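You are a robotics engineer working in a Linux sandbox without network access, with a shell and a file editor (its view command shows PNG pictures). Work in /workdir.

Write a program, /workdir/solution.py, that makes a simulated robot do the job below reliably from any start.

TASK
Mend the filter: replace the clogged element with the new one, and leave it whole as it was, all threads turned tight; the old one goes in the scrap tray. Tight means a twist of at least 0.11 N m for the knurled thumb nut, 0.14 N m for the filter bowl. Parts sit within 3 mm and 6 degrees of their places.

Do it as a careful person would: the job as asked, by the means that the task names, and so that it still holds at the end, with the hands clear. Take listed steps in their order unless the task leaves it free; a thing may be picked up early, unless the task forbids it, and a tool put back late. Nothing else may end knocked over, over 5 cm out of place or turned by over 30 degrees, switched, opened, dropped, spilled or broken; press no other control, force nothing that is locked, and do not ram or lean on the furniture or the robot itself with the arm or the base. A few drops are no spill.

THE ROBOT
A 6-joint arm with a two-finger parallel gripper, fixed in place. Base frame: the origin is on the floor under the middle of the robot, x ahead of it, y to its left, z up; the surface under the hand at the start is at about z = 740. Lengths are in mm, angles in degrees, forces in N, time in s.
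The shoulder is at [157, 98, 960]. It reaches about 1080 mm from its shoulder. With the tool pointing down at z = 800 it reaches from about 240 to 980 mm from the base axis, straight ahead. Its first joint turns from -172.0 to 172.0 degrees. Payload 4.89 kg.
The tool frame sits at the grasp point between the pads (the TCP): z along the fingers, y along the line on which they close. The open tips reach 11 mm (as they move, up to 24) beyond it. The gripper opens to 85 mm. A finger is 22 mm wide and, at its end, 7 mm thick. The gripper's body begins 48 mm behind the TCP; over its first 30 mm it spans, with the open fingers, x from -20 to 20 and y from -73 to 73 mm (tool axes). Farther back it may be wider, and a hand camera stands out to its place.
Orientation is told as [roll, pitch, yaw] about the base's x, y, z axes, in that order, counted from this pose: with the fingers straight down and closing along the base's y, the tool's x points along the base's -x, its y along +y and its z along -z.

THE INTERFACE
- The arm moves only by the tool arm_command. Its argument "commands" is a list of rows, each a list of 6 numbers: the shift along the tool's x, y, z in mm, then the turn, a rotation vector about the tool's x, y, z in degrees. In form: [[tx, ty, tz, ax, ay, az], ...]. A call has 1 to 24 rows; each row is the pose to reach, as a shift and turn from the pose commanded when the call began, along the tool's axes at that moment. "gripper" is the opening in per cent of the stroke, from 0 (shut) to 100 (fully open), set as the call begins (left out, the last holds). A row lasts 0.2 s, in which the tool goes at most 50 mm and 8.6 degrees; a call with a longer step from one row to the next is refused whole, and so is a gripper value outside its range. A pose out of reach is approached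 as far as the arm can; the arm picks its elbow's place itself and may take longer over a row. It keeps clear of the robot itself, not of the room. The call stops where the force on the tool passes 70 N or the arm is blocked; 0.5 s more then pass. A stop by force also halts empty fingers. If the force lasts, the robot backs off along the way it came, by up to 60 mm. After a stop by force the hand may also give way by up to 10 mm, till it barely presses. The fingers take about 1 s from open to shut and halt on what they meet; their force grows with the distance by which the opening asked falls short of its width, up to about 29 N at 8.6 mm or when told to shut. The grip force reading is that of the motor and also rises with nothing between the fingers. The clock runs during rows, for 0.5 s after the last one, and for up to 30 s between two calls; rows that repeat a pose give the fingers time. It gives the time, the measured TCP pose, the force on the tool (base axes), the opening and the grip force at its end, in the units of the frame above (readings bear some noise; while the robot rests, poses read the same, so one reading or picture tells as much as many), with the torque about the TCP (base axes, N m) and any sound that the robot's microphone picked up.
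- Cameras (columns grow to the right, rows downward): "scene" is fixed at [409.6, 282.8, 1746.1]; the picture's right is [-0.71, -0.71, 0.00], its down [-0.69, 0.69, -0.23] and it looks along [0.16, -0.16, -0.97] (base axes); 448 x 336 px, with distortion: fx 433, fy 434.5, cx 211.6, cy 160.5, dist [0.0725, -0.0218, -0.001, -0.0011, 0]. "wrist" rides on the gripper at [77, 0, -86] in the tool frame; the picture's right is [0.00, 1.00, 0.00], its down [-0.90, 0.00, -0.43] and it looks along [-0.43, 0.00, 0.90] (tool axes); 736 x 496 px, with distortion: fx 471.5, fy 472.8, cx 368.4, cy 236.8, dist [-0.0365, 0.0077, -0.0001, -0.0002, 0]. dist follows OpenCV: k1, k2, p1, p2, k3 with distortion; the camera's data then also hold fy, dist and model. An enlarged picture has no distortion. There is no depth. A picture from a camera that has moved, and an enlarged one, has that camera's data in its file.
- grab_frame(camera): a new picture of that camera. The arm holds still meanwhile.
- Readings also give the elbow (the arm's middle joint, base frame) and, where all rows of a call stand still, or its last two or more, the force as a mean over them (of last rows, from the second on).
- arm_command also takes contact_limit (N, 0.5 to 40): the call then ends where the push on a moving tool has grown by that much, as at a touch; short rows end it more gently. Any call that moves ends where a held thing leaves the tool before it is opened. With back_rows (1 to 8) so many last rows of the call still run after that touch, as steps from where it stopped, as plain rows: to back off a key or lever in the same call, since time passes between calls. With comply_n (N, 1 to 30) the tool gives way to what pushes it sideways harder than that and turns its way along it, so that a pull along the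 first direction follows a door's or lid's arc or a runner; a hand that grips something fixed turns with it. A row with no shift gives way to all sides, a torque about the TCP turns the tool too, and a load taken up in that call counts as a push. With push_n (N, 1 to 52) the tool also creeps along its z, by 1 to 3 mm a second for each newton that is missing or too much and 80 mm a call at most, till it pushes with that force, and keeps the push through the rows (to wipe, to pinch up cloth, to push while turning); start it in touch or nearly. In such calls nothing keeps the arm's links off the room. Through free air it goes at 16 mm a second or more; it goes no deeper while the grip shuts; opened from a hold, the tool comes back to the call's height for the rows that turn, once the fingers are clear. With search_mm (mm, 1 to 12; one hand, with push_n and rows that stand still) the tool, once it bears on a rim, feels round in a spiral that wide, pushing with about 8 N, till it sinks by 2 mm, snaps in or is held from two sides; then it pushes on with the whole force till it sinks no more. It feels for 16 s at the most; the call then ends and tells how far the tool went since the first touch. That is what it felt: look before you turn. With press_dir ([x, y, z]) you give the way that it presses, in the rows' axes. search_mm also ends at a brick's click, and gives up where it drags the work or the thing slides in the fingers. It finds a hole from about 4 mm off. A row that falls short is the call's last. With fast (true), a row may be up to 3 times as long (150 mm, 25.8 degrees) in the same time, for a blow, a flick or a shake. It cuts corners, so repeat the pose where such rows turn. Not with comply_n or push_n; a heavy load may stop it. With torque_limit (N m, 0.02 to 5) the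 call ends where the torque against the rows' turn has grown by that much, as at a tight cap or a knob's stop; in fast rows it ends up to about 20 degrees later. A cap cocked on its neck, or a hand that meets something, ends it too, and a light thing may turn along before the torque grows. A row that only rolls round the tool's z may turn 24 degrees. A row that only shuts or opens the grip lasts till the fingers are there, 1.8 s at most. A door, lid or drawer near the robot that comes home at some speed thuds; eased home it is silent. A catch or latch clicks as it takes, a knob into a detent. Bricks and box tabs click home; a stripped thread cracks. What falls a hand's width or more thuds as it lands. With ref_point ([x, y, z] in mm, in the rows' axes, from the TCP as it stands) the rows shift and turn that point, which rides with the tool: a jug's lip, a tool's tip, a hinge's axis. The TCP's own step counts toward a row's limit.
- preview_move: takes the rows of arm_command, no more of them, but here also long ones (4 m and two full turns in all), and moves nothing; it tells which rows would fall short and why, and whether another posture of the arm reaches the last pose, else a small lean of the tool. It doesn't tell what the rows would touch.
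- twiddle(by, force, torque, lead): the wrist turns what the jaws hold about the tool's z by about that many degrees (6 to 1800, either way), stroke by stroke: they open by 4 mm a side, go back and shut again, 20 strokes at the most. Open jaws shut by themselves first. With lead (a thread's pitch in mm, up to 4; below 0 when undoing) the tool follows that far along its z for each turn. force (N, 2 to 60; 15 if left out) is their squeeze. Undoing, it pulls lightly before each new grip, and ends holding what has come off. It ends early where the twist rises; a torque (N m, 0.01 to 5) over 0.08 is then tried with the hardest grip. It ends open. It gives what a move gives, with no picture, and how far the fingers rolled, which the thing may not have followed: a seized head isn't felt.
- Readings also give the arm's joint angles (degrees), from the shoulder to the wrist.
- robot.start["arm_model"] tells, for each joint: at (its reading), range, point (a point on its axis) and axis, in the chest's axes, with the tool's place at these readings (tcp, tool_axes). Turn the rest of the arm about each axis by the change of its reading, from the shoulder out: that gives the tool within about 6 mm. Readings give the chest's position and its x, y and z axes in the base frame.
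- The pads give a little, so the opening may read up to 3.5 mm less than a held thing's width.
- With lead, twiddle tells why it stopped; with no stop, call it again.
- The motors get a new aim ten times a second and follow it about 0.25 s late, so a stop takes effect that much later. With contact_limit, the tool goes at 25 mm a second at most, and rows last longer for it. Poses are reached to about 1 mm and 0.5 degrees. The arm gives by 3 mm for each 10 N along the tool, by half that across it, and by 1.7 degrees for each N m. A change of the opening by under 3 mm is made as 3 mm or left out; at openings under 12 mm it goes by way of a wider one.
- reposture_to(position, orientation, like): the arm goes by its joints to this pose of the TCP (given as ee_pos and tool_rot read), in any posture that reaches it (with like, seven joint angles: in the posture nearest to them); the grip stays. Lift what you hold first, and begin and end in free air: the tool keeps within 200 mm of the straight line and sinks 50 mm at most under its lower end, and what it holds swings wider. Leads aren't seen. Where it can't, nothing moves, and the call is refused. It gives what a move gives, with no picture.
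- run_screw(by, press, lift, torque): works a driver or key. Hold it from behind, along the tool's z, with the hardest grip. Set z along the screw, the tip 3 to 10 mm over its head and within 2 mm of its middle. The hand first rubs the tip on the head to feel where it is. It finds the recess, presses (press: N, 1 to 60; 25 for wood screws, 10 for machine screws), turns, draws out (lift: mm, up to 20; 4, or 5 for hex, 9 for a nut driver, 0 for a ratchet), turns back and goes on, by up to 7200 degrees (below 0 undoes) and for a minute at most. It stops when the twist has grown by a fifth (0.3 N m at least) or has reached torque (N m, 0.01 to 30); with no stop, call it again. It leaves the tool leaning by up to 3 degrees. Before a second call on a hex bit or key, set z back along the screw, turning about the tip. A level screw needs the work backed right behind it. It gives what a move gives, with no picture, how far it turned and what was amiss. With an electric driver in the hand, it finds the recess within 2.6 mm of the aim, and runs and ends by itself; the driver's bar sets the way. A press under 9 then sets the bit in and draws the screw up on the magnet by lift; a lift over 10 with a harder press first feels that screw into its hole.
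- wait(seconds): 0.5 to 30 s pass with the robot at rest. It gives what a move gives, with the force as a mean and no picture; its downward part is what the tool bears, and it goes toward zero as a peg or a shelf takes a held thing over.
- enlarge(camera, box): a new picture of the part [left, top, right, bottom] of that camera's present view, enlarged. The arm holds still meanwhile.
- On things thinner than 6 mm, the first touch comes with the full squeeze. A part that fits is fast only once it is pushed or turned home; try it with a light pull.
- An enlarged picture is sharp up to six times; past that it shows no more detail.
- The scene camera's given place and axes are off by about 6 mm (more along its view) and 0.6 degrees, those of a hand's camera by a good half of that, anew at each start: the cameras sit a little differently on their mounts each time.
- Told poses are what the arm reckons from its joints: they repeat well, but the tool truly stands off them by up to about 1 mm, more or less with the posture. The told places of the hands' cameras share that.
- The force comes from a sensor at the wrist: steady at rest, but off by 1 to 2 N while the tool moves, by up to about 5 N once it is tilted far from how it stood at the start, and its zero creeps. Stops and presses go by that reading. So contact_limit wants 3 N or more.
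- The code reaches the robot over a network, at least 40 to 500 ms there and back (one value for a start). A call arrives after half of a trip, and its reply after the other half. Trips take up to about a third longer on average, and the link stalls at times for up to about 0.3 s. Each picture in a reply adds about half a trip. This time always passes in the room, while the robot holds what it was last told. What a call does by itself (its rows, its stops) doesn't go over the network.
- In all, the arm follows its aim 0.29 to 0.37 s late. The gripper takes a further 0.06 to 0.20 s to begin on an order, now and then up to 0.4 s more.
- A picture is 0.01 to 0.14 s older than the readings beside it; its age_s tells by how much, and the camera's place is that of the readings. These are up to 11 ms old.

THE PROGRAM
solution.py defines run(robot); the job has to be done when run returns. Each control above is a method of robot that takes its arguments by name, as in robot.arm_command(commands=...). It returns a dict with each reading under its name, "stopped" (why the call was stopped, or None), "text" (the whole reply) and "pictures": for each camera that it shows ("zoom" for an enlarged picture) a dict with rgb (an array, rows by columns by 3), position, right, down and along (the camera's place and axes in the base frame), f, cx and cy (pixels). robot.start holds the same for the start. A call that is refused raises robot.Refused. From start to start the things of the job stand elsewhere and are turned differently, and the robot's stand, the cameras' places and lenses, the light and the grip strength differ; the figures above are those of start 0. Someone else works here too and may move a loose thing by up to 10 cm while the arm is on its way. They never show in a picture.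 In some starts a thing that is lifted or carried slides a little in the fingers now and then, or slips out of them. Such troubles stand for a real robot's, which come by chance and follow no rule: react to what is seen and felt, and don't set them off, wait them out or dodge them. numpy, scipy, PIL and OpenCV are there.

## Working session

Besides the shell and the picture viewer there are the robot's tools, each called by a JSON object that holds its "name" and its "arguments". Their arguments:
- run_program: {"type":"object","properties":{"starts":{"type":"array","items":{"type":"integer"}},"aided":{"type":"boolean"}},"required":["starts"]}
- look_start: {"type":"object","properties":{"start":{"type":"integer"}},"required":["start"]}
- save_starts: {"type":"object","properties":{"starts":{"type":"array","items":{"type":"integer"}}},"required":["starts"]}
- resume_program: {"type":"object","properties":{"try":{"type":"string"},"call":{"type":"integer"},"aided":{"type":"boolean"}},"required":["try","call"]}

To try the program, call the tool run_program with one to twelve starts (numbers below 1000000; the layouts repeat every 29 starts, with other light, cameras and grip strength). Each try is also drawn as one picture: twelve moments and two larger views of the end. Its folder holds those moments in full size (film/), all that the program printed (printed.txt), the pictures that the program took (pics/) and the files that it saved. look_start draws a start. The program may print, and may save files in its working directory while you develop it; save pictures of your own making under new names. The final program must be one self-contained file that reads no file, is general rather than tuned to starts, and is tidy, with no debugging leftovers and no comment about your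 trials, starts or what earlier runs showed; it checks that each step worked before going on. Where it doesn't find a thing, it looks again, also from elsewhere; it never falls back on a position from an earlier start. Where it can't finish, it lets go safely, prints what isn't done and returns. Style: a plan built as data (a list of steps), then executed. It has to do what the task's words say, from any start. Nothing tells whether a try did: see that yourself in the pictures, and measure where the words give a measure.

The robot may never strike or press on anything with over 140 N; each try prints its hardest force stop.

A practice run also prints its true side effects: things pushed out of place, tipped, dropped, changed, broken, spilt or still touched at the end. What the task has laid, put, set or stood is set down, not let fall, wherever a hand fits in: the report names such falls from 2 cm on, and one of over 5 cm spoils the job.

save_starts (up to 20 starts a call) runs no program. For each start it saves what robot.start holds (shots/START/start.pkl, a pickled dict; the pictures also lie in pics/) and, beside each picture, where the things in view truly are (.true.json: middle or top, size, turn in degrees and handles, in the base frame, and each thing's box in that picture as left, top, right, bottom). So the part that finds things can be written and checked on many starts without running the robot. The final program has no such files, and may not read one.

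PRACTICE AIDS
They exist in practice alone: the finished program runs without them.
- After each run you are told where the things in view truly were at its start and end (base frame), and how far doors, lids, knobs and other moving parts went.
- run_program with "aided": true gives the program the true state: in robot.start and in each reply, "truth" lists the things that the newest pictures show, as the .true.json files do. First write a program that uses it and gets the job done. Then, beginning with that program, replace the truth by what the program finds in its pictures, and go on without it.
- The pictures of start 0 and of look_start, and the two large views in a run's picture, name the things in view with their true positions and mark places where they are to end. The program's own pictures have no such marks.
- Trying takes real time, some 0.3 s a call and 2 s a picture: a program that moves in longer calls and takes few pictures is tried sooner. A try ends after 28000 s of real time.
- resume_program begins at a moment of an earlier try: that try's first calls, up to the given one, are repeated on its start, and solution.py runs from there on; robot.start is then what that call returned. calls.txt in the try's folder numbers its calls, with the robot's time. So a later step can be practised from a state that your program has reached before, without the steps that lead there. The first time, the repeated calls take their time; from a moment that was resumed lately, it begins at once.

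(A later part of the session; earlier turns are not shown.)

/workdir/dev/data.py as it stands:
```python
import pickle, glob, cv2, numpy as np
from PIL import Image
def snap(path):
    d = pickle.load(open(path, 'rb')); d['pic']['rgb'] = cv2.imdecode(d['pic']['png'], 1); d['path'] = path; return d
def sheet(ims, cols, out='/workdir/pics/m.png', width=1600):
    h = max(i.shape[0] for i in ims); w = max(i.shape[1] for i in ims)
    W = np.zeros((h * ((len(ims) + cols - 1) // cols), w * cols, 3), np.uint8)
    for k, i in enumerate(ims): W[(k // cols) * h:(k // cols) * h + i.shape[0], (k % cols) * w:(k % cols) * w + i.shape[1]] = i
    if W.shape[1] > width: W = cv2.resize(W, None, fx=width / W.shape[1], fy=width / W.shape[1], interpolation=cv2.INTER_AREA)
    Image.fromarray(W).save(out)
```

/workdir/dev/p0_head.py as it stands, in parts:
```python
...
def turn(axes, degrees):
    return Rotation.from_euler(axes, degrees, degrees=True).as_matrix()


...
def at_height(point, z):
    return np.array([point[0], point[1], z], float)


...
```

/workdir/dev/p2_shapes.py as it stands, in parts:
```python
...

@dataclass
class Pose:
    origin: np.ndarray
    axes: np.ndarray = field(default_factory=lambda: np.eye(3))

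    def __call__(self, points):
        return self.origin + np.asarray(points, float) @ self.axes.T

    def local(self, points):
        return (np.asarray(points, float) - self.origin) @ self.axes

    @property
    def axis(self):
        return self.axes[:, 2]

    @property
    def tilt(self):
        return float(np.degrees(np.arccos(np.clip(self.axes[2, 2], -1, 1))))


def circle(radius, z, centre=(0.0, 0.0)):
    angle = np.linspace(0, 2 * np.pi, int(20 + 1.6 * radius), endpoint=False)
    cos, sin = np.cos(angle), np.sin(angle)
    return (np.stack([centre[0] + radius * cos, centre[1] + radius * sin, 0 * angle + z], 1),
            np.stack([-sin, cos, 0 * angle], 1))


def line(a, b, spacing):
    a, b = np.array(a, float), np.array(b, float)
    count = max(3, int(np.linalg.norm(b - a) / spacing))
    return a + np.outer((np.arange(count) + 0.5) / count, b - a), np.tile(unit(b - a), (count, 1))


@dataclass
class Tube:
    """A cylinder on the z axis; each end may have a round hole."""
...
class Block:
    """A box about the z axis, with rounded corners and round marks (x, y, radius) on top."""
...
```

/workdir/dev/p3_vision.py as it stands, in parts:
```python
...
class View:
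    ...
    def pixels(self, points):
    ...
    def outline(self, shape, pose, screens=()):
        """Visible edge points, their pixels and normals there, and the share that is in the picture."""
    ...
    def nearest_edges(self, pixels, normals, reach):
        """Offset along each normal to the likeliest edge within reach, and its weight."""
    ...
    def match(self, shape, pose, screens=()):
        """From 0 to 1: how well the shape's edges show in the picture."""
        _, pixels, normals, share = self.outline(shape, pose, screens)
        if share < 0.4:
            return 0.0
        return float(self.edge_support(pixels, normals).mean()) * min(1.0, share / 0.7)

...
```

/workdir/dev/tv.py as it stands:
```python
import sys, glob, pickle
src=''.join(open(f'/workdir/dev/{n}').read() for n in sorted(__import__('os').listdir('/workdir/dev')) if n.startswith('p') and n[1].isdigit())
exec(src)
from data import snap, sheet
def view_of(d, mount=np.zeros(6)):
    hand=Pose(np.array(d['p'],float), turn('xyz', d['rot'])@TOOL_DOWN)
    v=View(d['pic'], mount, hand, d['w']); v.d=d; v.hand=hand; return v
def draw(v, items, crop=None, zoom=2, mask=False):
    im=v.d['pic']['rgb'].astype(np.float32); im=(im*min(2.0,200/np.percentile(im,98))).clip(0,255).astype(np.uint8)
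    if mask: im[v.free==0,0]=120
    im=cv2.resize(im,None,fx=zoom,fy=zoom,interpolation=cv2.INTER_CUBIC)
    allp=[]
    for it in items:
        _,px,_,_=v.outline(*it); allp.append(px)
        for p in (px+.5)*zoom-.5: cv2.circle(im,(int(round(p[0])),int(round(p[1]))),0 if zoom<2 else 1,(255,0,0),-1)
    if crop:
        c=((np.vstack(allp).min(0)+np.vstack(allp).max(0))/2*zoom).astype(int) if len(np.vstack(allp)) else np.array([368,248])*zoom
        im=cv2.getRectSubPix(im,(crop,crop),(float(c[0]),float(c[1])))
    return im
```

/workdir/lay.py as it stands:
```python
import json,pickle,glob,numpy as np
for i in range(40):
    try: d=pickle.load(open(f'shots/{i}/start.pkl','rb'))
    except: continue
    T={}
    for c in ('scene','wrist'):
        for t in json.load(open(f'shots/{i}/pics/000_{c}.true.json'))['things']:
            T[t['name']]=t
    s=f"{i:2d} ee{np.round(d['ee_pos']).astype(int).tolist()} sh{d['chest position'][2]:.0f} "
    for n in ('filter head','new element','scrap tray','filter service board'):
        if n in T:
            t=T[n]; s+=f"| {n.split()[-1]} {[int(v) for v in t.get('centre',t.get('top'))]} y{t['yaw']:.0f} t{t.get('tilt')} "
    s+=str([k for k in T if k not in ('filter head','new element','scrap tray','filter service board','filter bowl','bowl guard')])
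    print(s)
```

View /workdir/start0/pics/000_scene.png

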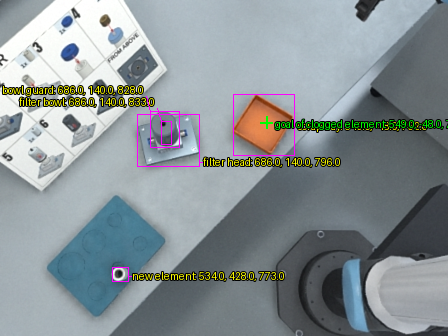

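```bash
cd /workdir; python lay.py | head -29; cd dev; cat > t0.py <<'E'
from tv import *
ims=[]
for r in sorted(glob.glob('../runs/01[45]*'))[:8]:
    ims+=[snap(f)['pic']['rgb'] for f in sorted(glob.glob(r+'/snap*survey*'))]
sheet(ims,4,width=2000)
E
python t0.py
```

```text
 0 ee[521, -270, 1058] sh960 | head [686, 140, 796] y-121 t0 | element [534, 428, 773] y-107 t0 | tray [549, -48, 752] y-78 t0 []
 1 ee[362, 408, 1066] sh960 | head [707, 168, 796] y-80 t0 | element [733, 416, 773] y15 t0 | tray [710, -13, 744] y-128 tNone []
 2 ee[390, 413, 1006] sh960 | head [670, 170, 796] y-71 t0 | element [671, 434, 773] y131 t0 | tray [614, -1, 744] y-92 tNone | board [720, 421, 747] y-97 t0 []
 3 ee[502, -122, 1094] sh960 | head [880, 155, 796] y-72 t0 | element [869, 302, 754] y17 t90 | tray [744, -21, 752] y-91 t0 []
 4 ee[538, 156, 1081] sh960 | head [754, 212, 796] y-74 t0 | element [832, 442, 773] y162 t0 | tray [777, 13, 752] y-126 t0 ['clogged element']
 5 ee[524, 362, 1041] sh960 | head [668, 212, 796] y-82 t0 | element [597, 441, 773] y-169 t0 | tray [601, 51, 752] y-105 t0 | board [636, 547, 747] y-89 t0 []
 6 ee[561, 105, 1084] sh960 | head [746, 55, 796] y-34 t0 | element [690, 359, 773] y17 t0 | tray [710, -106, 752] y-95 t0 | board [740, 342, 747] y-90 t0 ['clogged element']
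 7 ee[510, -93, 1026] sh960 | head [704, 112, 796] y-118 t0 | element [614, 310, 773] y46 t0 | tray [678, -65, 752] y-84 t0 []
 8 ee[547, 42, 1034] sh960 | head [646, 186, 796] y-116 t0 | element [616, 361, 773] y171 t0 | tray [574, 6, 752] y-55 t0 ['clogged element']
 9 ee[542, -143, 1106] sh960 | head [664, 225, 796] y-78 t0 | element [665, 405, 754] y-170 t90 | tray [673, 47, 752] y-75 t0 ['clogged element']
10 ee[464, 250, 1040] sh960 | head [764, 271, 796] y-113 t0 | element [719, 577, 773] y86 t0 | tray [697, 105, 752] y-74 t0 ['baffle disc', 'clogged element']
11 ee[585, -86, 1034] sh960 | head [801, 146, 796] y-105 t0 | element [745, 322, 773] y-135 t0 | tray [745, -52, 752] y-115 t0 []
12 ee[559, 34, 1003] sh960 | head [705, 353, 796] y-84 t0 | element [676, 509, 773] y32 t0 | tray [651, 100, 752] y-54 t0 []
13 ee[602, 42, 1110] sh960 | head [760, 70, 796] y-156 t0 | element [769, 242, 754] y59 t90 | tray [667, -82, 752] y-101 t0 ['clogged element']
14 ee[268, 345, 1024] sh960 | head [547, 214, 796] y-102 t0 | element [658, 360, 773] y148 t0 | tray [593, 6, 744] y-92 tNone ['baffle disc', 'clogged element']
15 ee[437, -53, 1019] sh960 | head [698, 205, 796] y-145 t0 | element [737, 415, 759] y25 t0 | tray [640, 45, 752] y-90 t0 ['clogged element']
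16 ee[512, -90, 1044] sh960 | head [732, 244, 796] y-74 t0 | element [717, 379, 754] y-16 t90 | tray [661, 66, 752] y-101 t0 ['clogged element']
17 ee[536, 181, 1078] sh960 | head [653, 126, 796] y-83 t0 | element [529, 338, 754] y73 t90 | tray [707, -77, 744] y-102 tNone | board [662, 375, 747] y-107 t0 ['knurled thumb nut', 'clogged element']
18 ee[515, -106, 1030] sh960 | head [656, 169, 796] y-117 t0 | element [635, 319, 773] y-62 t0 | tray [584, -52, 752] y-103 t0 ['baffle disc', 'clogged element']
19 ee[316, 424, 1082] sh960 | head [829, 191, 796] y-114 t0 | element [787, 349, 773] y-112 t0 | tray [773, 21, 744] y-66 tNone []
20 ee[538, -188, 1047] sh960 | head [611, 185, 796] y-63 t0 | element [673, 457, 773] y-114 t0 | tray [687, 19, 752] y-95 t0 ['clogged element']
21 ee[319, 521, 1106] sh960 | head [689, 236, 796] y-87 t0 | element [627, 518, 754] y64 t90 | tray [697, 69, 744] y-82 tNone []
22 ee[375, 290, 1110] sh960 | head [699, 305, 796] y-134 t0 | element [666, 567, 773] y111 t0 | tray [684, 139, 744] y-107 tNone []
23 ee[549, -51, 1077] sh960 | head [694, 282, 796] y-108 t0 | element [663, 442, 773] y-162 t0 | tray [728, 99, 752] y-82 t0 ['baffle disc', 'clogged element']
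24 ee[540, 147, 1057] sh960 | head [812, 264, 796] y-106 t0 | element [646, 403, 754] y87 t90 | tray [713, 100, 752] y-91 t0 ['clogged element']
25 ee[387, 287, 1103] sh960 | head [715, 136, 796] y-117 t0 | element [782, 388, 773] y44 t0 | tray [796, -26, 744] y-80 tNone ['baffle disc', 'clogged element']
26 ee[513, -183, 1013] sh960 | head [668, 283, 796] y-63 t0 | element [761, 517, 773] y-156 t0 | tray [746, 112, 744] y-61 tNone []
27 ee[375, 460, 1021] sh960 | head [723, 251, 796] y-131 t0 | element [749, 506, 773] y-16 t0 | tray [690, 95, 744] y-90 tNone ['clogged element']
28 ee[445, -45, 1042] sh960 | head [750, 185, 796] y-112 t0 | element [784, 389, 773] y151 t0 | tray [758, 11, 752] y-110 t0 []
```

View /workdir/pics/m.png

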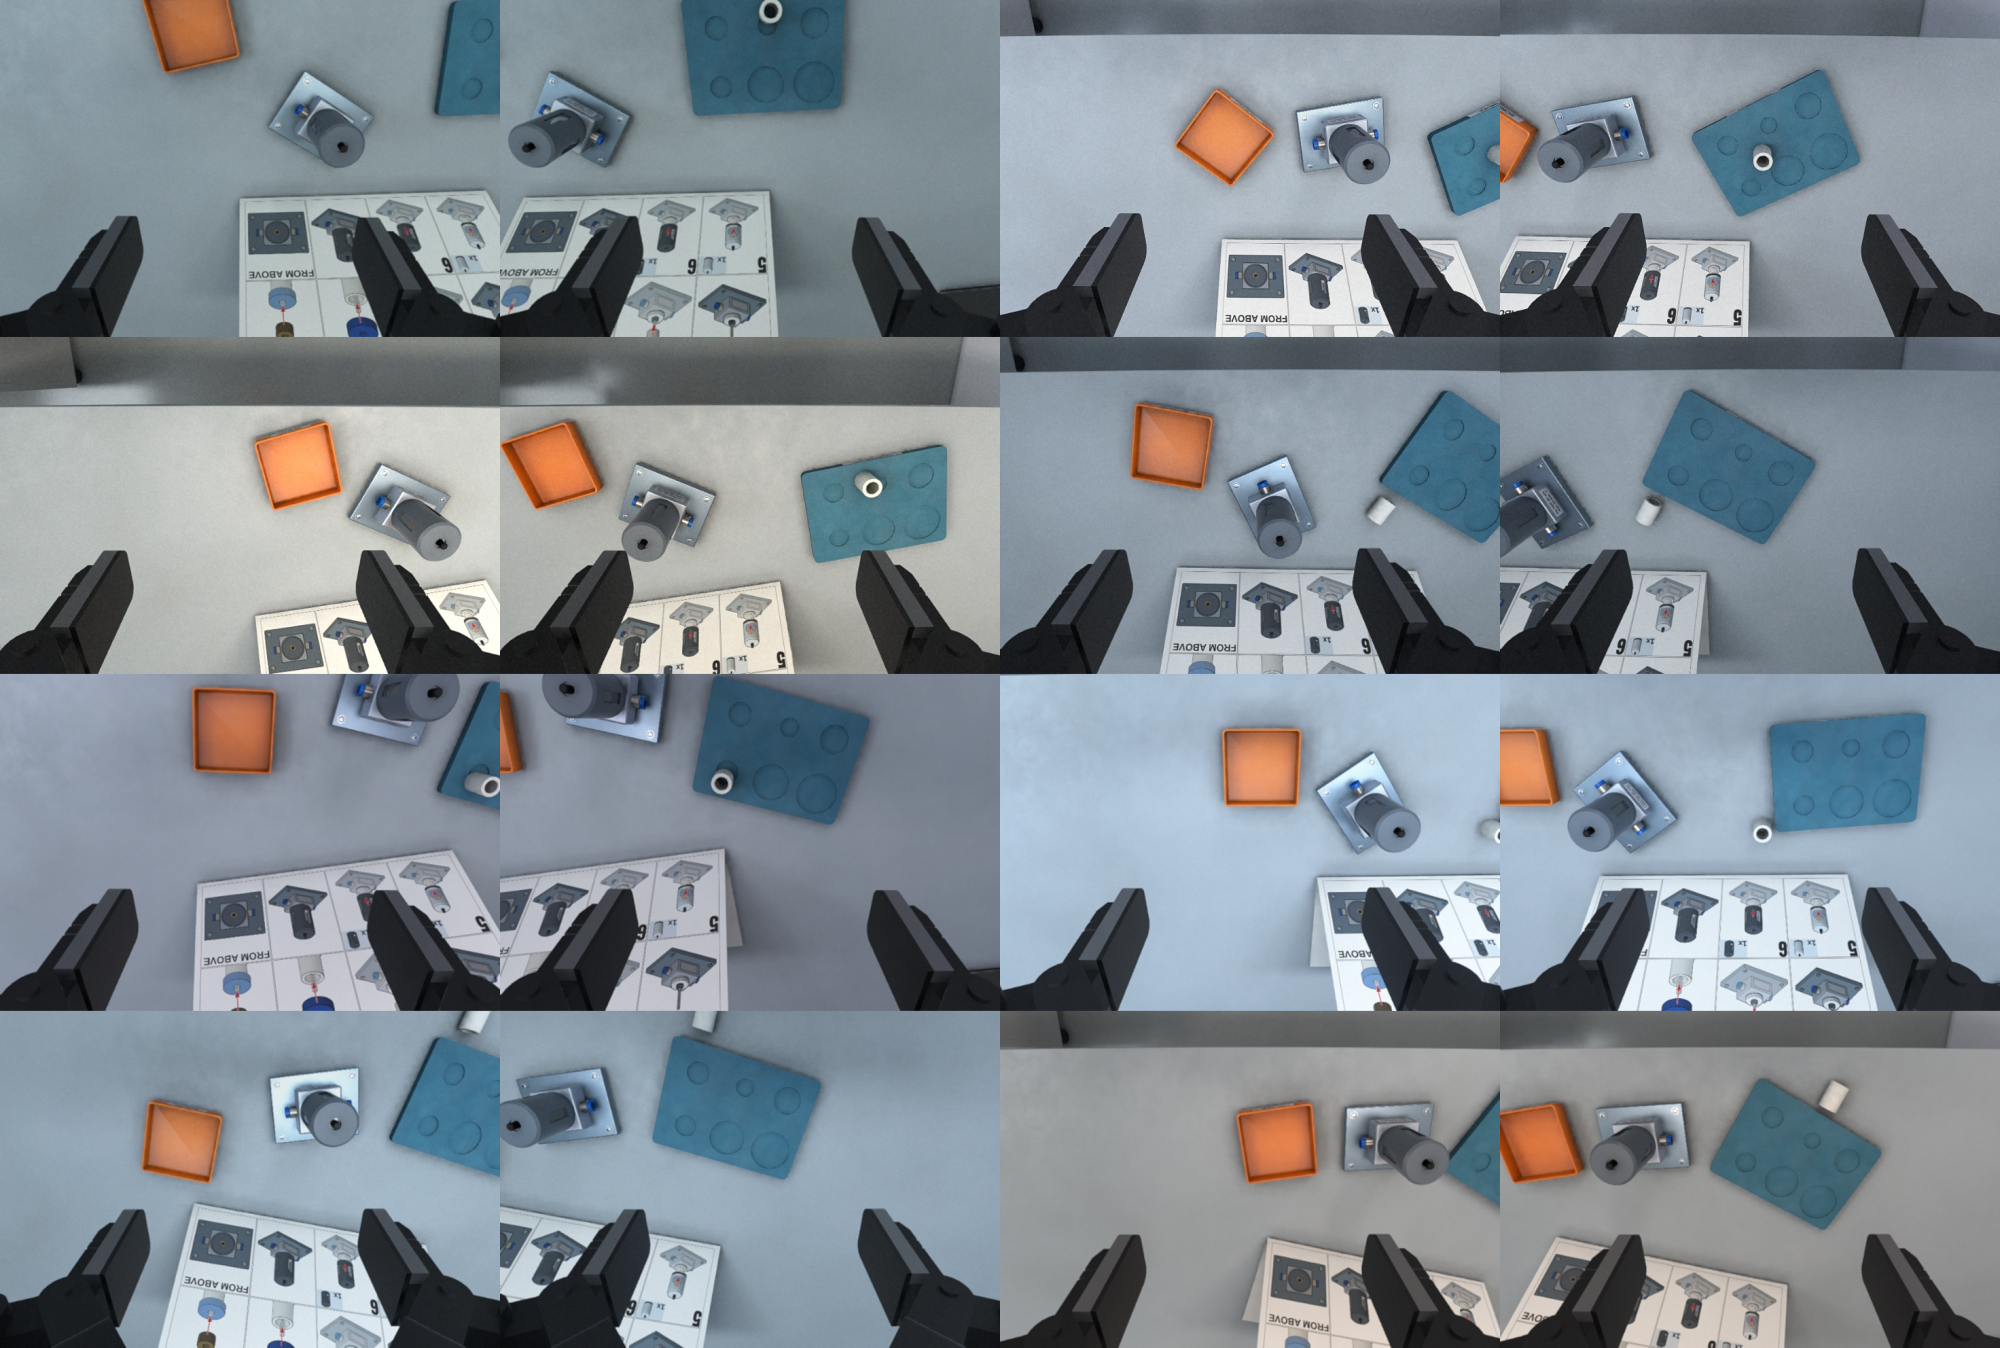

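```bash
cd /workdir/dev; cat > t0.py <<'E'
from tv import *
ims=[]
for r in ('015_start15','015_start1'):
    fs=sorted(glob.glob(f'../runs/{r}/snap*filter*'))
    for f in fs[:3]:
        d=snap(f); v=view_of(d); t=d['T']['filter head']
        c=v.pixels(at_height(t['centre'],800))
        im=draw(v,[(( Tube(1,0,1),),Pose(at_height(t['centre'],800)))],660,2)
        ims.append(im)
sheet(ims,3,width=2000)
E
python t0.py; ls ../runs/0{05,07,08,10,11}*/pics | tr '\n' ' '
```

```text
../runs/005_start0/pics: 000_scene.json 000_scene.png 000_wrist.json 000_wrist.png 004_wrist.json 004_wrist.png 005_zoom.json 005_zoom.png 006_zoom.json 006_zoom.png 009_wrist.json 009_wrist.png 010_zoom.json 010_zoom.png 014_wrist.json 014_wrist.png 016_wrist.json 016_wrist.png 019_wrist.json 019_wrist.png 028_wrist.json 028_wrist.png 029_zoom.json 029_zoom.png  ../runs/007_start0/pics: 000_scene.json 000_scene.png 000_wrist.json 000_wrist.png 066_wrist.json 066_wrist.png 070_wrist.json 070_wrist.png 076_wrist.json 076_wrist.png  ../runs/008_start0/pics: 084_wrist.json 084_wrist.png 090_wrist.json 090_wrist.png 095_wrist.json 095_wrist.png 106_wrist.json 106_wrist.png  ../runs/010_start0/pics: 000_scene.json 000_scene.png 000_wrist.json 000_wrist.png 102_wrist.json 102_wrist.png 108_wrist.json 108_wrist.png 116_wrist.json 116_wrist.png 135_zoom.json 135_zoom.png  ../runs/011_start0/pics: 143_wrist.json 143_wrist.png 154_wrist.json 154_wrist.png 166_wrist.json 166_wrist.png 212_wrist.json 212_wrist.png 246_wrist.json 246_wrist.png 266_wrist.json 266_wrist.png 
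```

View /workdir/pics/m.png

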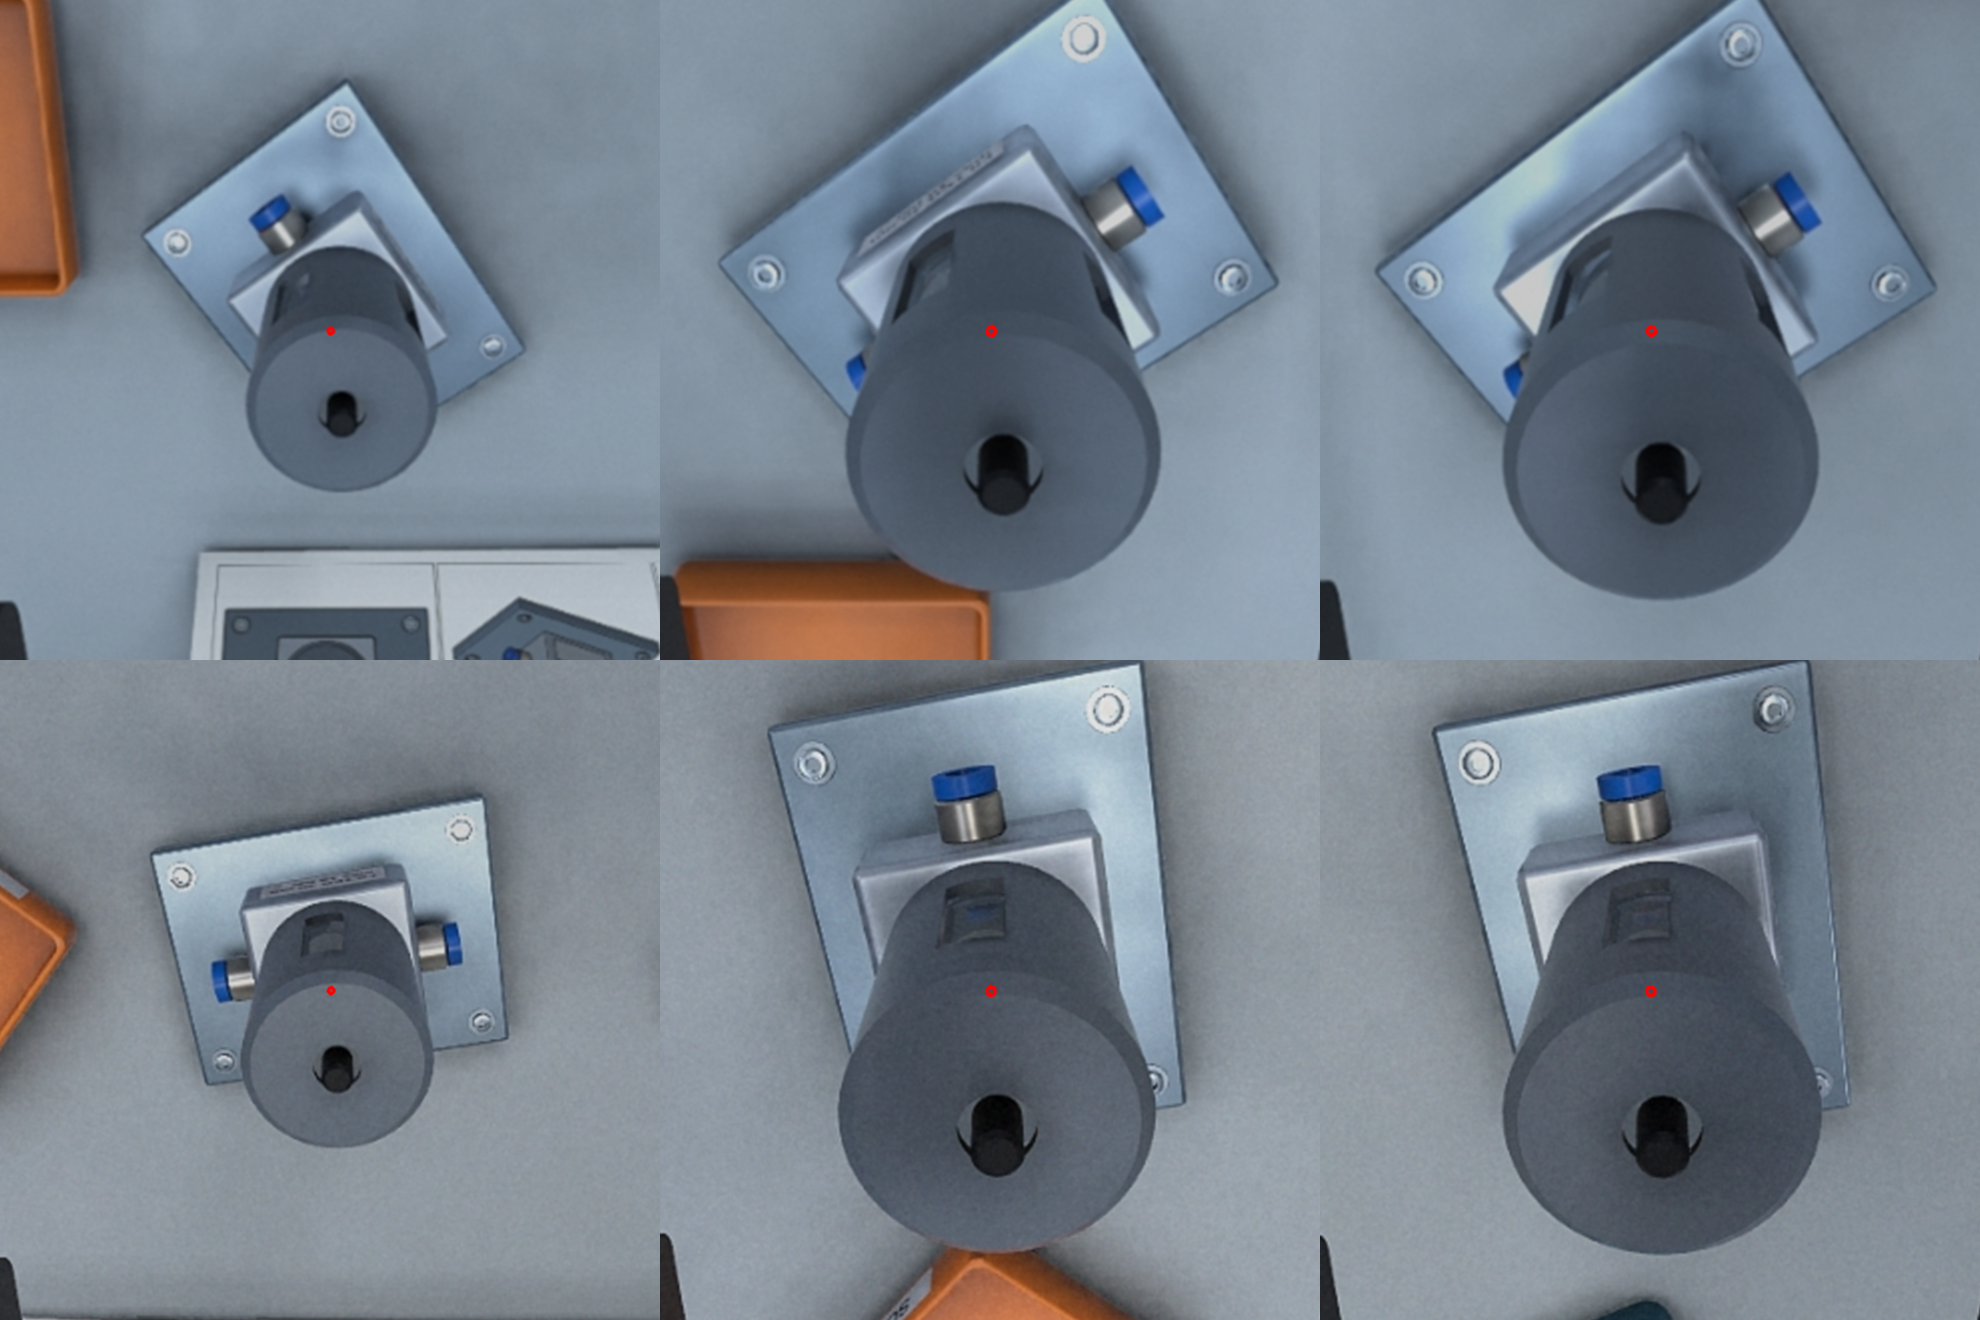

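```bash
cd /workdir/dev; python - <<'E'
s=open('p2_shapes.py').read()
old=s[s.index('@dataclass\nclass Tube'):s.index('@dataclass\nclass Block')]
new='''@dataclass
class Tube:
    """A cylinder on the z axis; each end may have a round hole, the upper rim a bevel."""
    radius: float
    low: float
    high: float
    holes: tuple = (0.0, 0.0)
    bevel: float = 0.0
    clear: bool = False

    def edges(self, eye):
        shoulder = self.high - self.bevel
        curves = [circle(self.radius, self.low), circle(self.radius, shoulder)]
        if self.bevel:
            curves.append(circle(self.radius - self.bevel, self.high))
        away = np.hypot(eye[0], eye[1])
        for hole, z, side in zip(self.holes, (self.low, self.high), (-1, 1)):
            if hole and side * (eye[2] - z) > 0.15 * away:
                curves.append(circle(hole, z))
        if away > 1.2 * self.radius:
            for side in (-1, 1):
                angle = np.arctan2(eye[1], eye[0]) + side * np.arccos(self.radius / away)
                x, y = self.radius * np.cos(angle), self.radius * np.sin(angle)
                curves.append(line((x, y, self.low), (x, y, shoulder), 3.0))
        return curves

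    def distance(self, points):
        """Roughly how far points lie outside; below zero inside."""
        beside, above = np.hypot(points[..., 0], points[..., 1]) - self.radius, points[..., 2] - self.high
        return np.maximum.reduce([beside, above, self.low - points[..., 2], (beside + above + self.bevel) / 2])


'''
open('p2_shapes.py','w').write(s.replace(old,new))
E
cat > shapefit.py <<'E'
from tv import *
from scipy.spatial import cKDTree
def shapefit(make, par, groups, spread, its=4, free_mount=True, reach=2.5, screens=()):
    """groups: list of [views, pose, mount]; joint Gauss-Newton over shape parameters, poses and mounts"""
    names=list(par); n=len(names)
    for it in range(its):
        S=np.eye(n)*0.05; b=np.zeros(n); rms=[]
        for g in groups:
            vs,p,m=g; sh=make(**par)
            p=fit(sh,p,vs,spread,(5,3,2.5,2) if it==0 else (2.5,2),mount=m if free_mount else None,screens=screens); g[1]=p
            A=[];G=[];W=[]
            for v in vs:
                pts,px,nm,_=v.outline(sh,p,screens); gap,w=v.nearest_edges(px,nm,reach)
                pull=np.stack([((v.pixels(pts+.1*a)-px)*nm).sum(1)*10 for a in np.eye(3)],1); C=v.camera.axes
                J=[pull,np.cross(pts-p.origin,pull),-pull@C,-np.cross(pts-v.camera.origin,pull)@C]
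                for k in names:
                    q=dict(par); q[k]+=0.02
                    p2,px2,_,_=v.outline(make(**q),p,screens)
                    dist,i=cKDTree(p2).query(pts); ok=dist<0.06
                    J.append((((px2[i]-px)*nm).sum(1)/0.02*ok)[:,None])
                A.append(np.hstack(J)); G.append(gap); W.append(.5*w/(1+(gap/1.0)**2)**2)
            A=np.vstack(A);G=np.concatenate(G);W=np.concatenate(W); rms.append(W.mean())
            sp=np.r_[spread[:3],np.radians(spread[3:]),MOUNT_SPREAD*free_mount]; K=np.diag(1/np.maximum(sp,1e-6)**2)
            H=(A.T*W)@A; r=(A.T*W)@G; H[:12,:12]+=K; r[:12]-=K@np.r_[np.zeros(6),m*free_mount]
            X=np.linalg.solve(H[:12,:12],np.c_[H[:12,12:],r[:12]])
            S+=H[12:,12:]-H[12:,:12]@X[:,:-1]; b+=r[12:]-H[12:,:12]@X[:,-1]
        d=np.linalg.solve(S,b)
        for k,x in zip(names,d): par[k]+=np.clip(1.5*x,-1,1)
        print({k:round(float(x),2) for k,x in par.items()}, round(np.mean(rms),3), np.round(np.mean([g[2] for g in groups],0)*[1,1,1,57.3,57.3,57.3],2),flush=True)
    return par
if __name__=='__main__':
    def make(L,W,pz,sx,sy,sr,bl,bw,bz,gr,gz,bev,hole,kr,kz,g0):
        return (Block(L,W,0,pz,3,tuple((a*sx,b*sy,sr) for a in(-1,1) for b in(-1,1))),Block(bl,bw,pz,bz,4),Tube(gr,g0,gz,(0,hole),bev),Tube(kr,126,kz))
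    par=dict(L=130,W=100,pz=8,sx=55,sy=40,sr=6,bl=63,bw=63,bz=45,gr=28,gz=130,bev=3,hole=7,kr=4.3,kz=139,g0=46)
    groups=[]
    for r in sorted(glob.glob('../runs/01[45]*')):
        ds=[snap(f) for f in sorted(glob.glob(r+'/snap*filter*'))]
        t=ds[0]['T']['filter head']; vs=[view_of(d) for d in ds]
        p0=Pose(at_height(t['centre'],740),turn('z',t['yaw'])); m=np.zeros(6)
        p=fit(make(**par),p0,vs,[5,5,0,0,0,5],(14,10,7,4,2.5,2,2),mount=m)
        groups.append([vs,p,m])
    par=shapefit(make,par,groups,[5,5,0,0,0,5],10)
    ims=[]
    for vs,p,m in groups:
        t=vs[0].d['T']['filter head']
        print(np.round(p.origin-at_height(t['centre'],740),2),np.round(m*[1,1,1,57.3,57.3,57.3],2),[round(v.match(make(**par),p),2) for v in vs])
    for vs,p,m in groups[1:6:4]: ims+=[draw(v,[(make(**par),p)],990,3) for v in vs[1::2]]
    sheet(ims,2,width=2000)
E
time python shapefit.py
```

```text
{'L': 130.34, 'W': 99.73, 'pz': 7.0, 'sx': 55.26, 'sy': 40.12, 'sr': 5.76, 'bl': 62.94, 'bw': 62.96, 'bz': 44.0, 'gr': 28.35, 'gz': 129.0, 'bev': 3.25, 'hole': 7.05, 'kr': 4.39, 'kz': 138.0, 'g0': 45.0} 0.233 [-0.28  1.63 -1.91  0.56  0.02 -0.03]
{'L': 130.35, 'W': 99.56, 'pz': 6.0, 'sx': 55.28, 'sy': 40.12, 'sr': 5.61, 'bl': 62.64, 'bw': 62.72, 'bz': 43.0, 'gr': 28.41, 'gz': 128.0, 'bev': 3.0, 'hole': 7.06, 'kr': 4.41, 'kz': 137.0, 'g0': 44.0} 0.257 [-0.24  0.6  -2.31  0.38  0.   -0.  ]
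{'L': 130.47, 'W': 99.64, 'pz': 5.0, 'sx': 55.3, 'sy': 40.14, 'sr': 5.51, 'bl': 62.37, 'bw': 62.53, 'bz': 42.0, 'gr': 28.47, 'gz': 127.0, 'bev': 2.97, 'hole': 7.06, 'kr': 4.41, 'kz': 136.0, 'g0': 43.0} 0.27 [-0.22 -0.15 -1.96  0.28 -0.    0.01]
{'L': 130.13, 'W': 99.34, 'pz': 4.0, 'sx': 55.16, 'sy': 40.04, 'sr': 5.44, 'bl': 61.99, 'bw': 62.2, 'bz': 41.0, 'gr': 28.42, 'gz': 126.0, 'bev': 2.96, 'hole': 7.05, 'kr': 4.43, 'kz': 135.0, 'g0': 42.0} 0.273 [-0.22 -0.77 -1.44  0.21 -0.    0.01]
{'L': 130.06, 'W': 99.22, 'pz': 4.1, 'sx': 55.14, 'sy': 40.02, 'sr': 5.38, 'bl': 61.82, 'bw': 62.04, 'bz': 40.85, 'gr': 28.41, 'gz': 125.42, 'bev': 2.96, 'hole': 7.05, 'kr': 4.45, 'kz': 134.0, 'g0': 41.0} 0.273 [-0.22 -1.28 -0.23  0.18 -0.   -0.  ]
{'L': 129.8, 'W': 99.02, 'pz': 4.16, 'sx': 55.08, 'sy': 39.97, 'sr': 5.33, 'bl': 61.65, 'bw': 61.84, 'bz': 40.85, 'gr': 28.38, 'gz': 124.92, 'bev': 2.95, 'hole': 7.04, 'kr': 4.46, 'kz': 133.0, 'g0': 40.0} 0.283 [-0.22 -1.67  0.28  0.14 -0.    0.01]
{'L': 129.37, 'W': 98.67, 'pz': 4.3, 'sx': 54.98, 'sy': 39.87, 'sr': 5.28, 'bl': 61.43, 'bw': 61.55, 'bz': 41.0, 'gr': 28.32, 'gz': 124.43, 'bev': 2.94, 'hole': 7.03, 'kr': 4.45, 'kz': 132.44, 'g0': 39.0} 0.291 [-0.22 -2.11  0.89  0.07 -0.    0.01]
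{'L': 128.98, 'W': 98.35, 'pz': 4.39, 'sx': 54.89, 'sy': 39.77, 'sr': 5.23, 'bl': 61.23, 'bw': 61.29, 'bz': 41.19, 'gr': 28.26, 'gz': 123.97, 'bev': 2.93, 'hole': 7.01, 'kr': 4.45, 'kz': 131.94, 'g0': 39.0} 0.291 [-0.22 -2.46  1.65  0.03 -0.    0.01]
{'L': 128.52, 'W': 97.99, 'pz': 4.57, 'sx': 54.77, 'sy': 39.65, 'sr': 5.17, 'bl': 61.0, 'bw': 61.02, 'bz': 41.48, 'gr': 28.19, 'gz': 123.58, 'bev': 2.92, 'hole': 7.0, 'kr': 4.44, 'kz': 131.5, 'g0': 39.0} 0.294 [-0.22 -2.79  2.37 -0.02 -0.    0.  ]
{'L': 128.2, 'W': 97.74, 'pz': 4.63, 'sx': 54.71, 'sy': 39.57, 'sr': 5.1, 'bl': 60.82, 'bw': 60.83, 'bz': 41.72, 'gr': 28.13, 'gz': 123.29, 'bev': 2.92, 'hole': 7.0, 'kr': 4.43, 'kz': 131.19, 'g0': 39.0} 0.297 [-0.22 -3.06  3.15 -0.07 -0.    0.01]
[ 0.08 -0.76 -0.  ] [ 0.28 -6.27 -1.4  -0.65  0.29 -0.33] [0.78, 0.79, 0.77, 0.78]
[-0.53 -0.02 -0.  ] [-0.81 -2.96  1.39 -0.07 -0.2  -0.05] [0.79, 0.77, 0.75, 0.76]
[-0.05  0.01  0.  ] [ 2.07 -2.11  7.11  0.16  0.12  0.05] [0.81, 0.77, 0.78, 0.8]
[-0.44  0.33  0.  ] [ 2.67 -1.7   4.17  0.09  0.27  0.1 ] [0.84, 0.76, 0.79, 0.76]
[ 0.73 -0.17  0.  ] [-0.62 -2.02  9.41  0.15 -0.1   0.08] [0.85, 0.83, 0.78, 0.83]
[ 0.2   0.81 -0.  ] [-1.07 -3.51 -0.09 -0.05 -0.26  0.2 ] [0.87, 0.81, 0.81, 0.84]
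[-0.23  0.39 -0.  ] [-1.    1.63 -3.33 -0.54 -0.02  0.27] [0.82, 0.78, 0.76, 0.79]
[0.79 0.22 0.  ] [-0.8  -6.57  2.21 -0.04 -0.16  0.07] [0.84, 0.84, 0.78, 0.81]
[ 0.04 -0.25  0.  ] [-1.85 -4.72  4.97  0.12  0.04 -0.14] [0.84, 0.84, 0.81, 0.83]
[-0.27 -0.33  0.  ] [-2.83 -3.27  8.34 -0.22 -0.03  0.05] [0.85, 0.84, 0.85, 0.82]
[ 0.61  0.57 -0.  ] [ 1.54 -3.42  0.04 -0.07  0.05 -0.15] [0.86, 0.84, 0.81, 0.82]
[-0.39  1.76  0.  ] [-0.2  -3.5   4.2   0.14  0.2   0.01] [0.84, 0.77, 0.76, 0.79]
[ 0.52 -0.39 -0.  ] [-0.2  -1.4   3.89  0.1  -0.26 -0.04] [0.84, 0.78, 0.78, 0.79]
real	0m37.208s
user	0m49.799s
sys	0m0.745s
```

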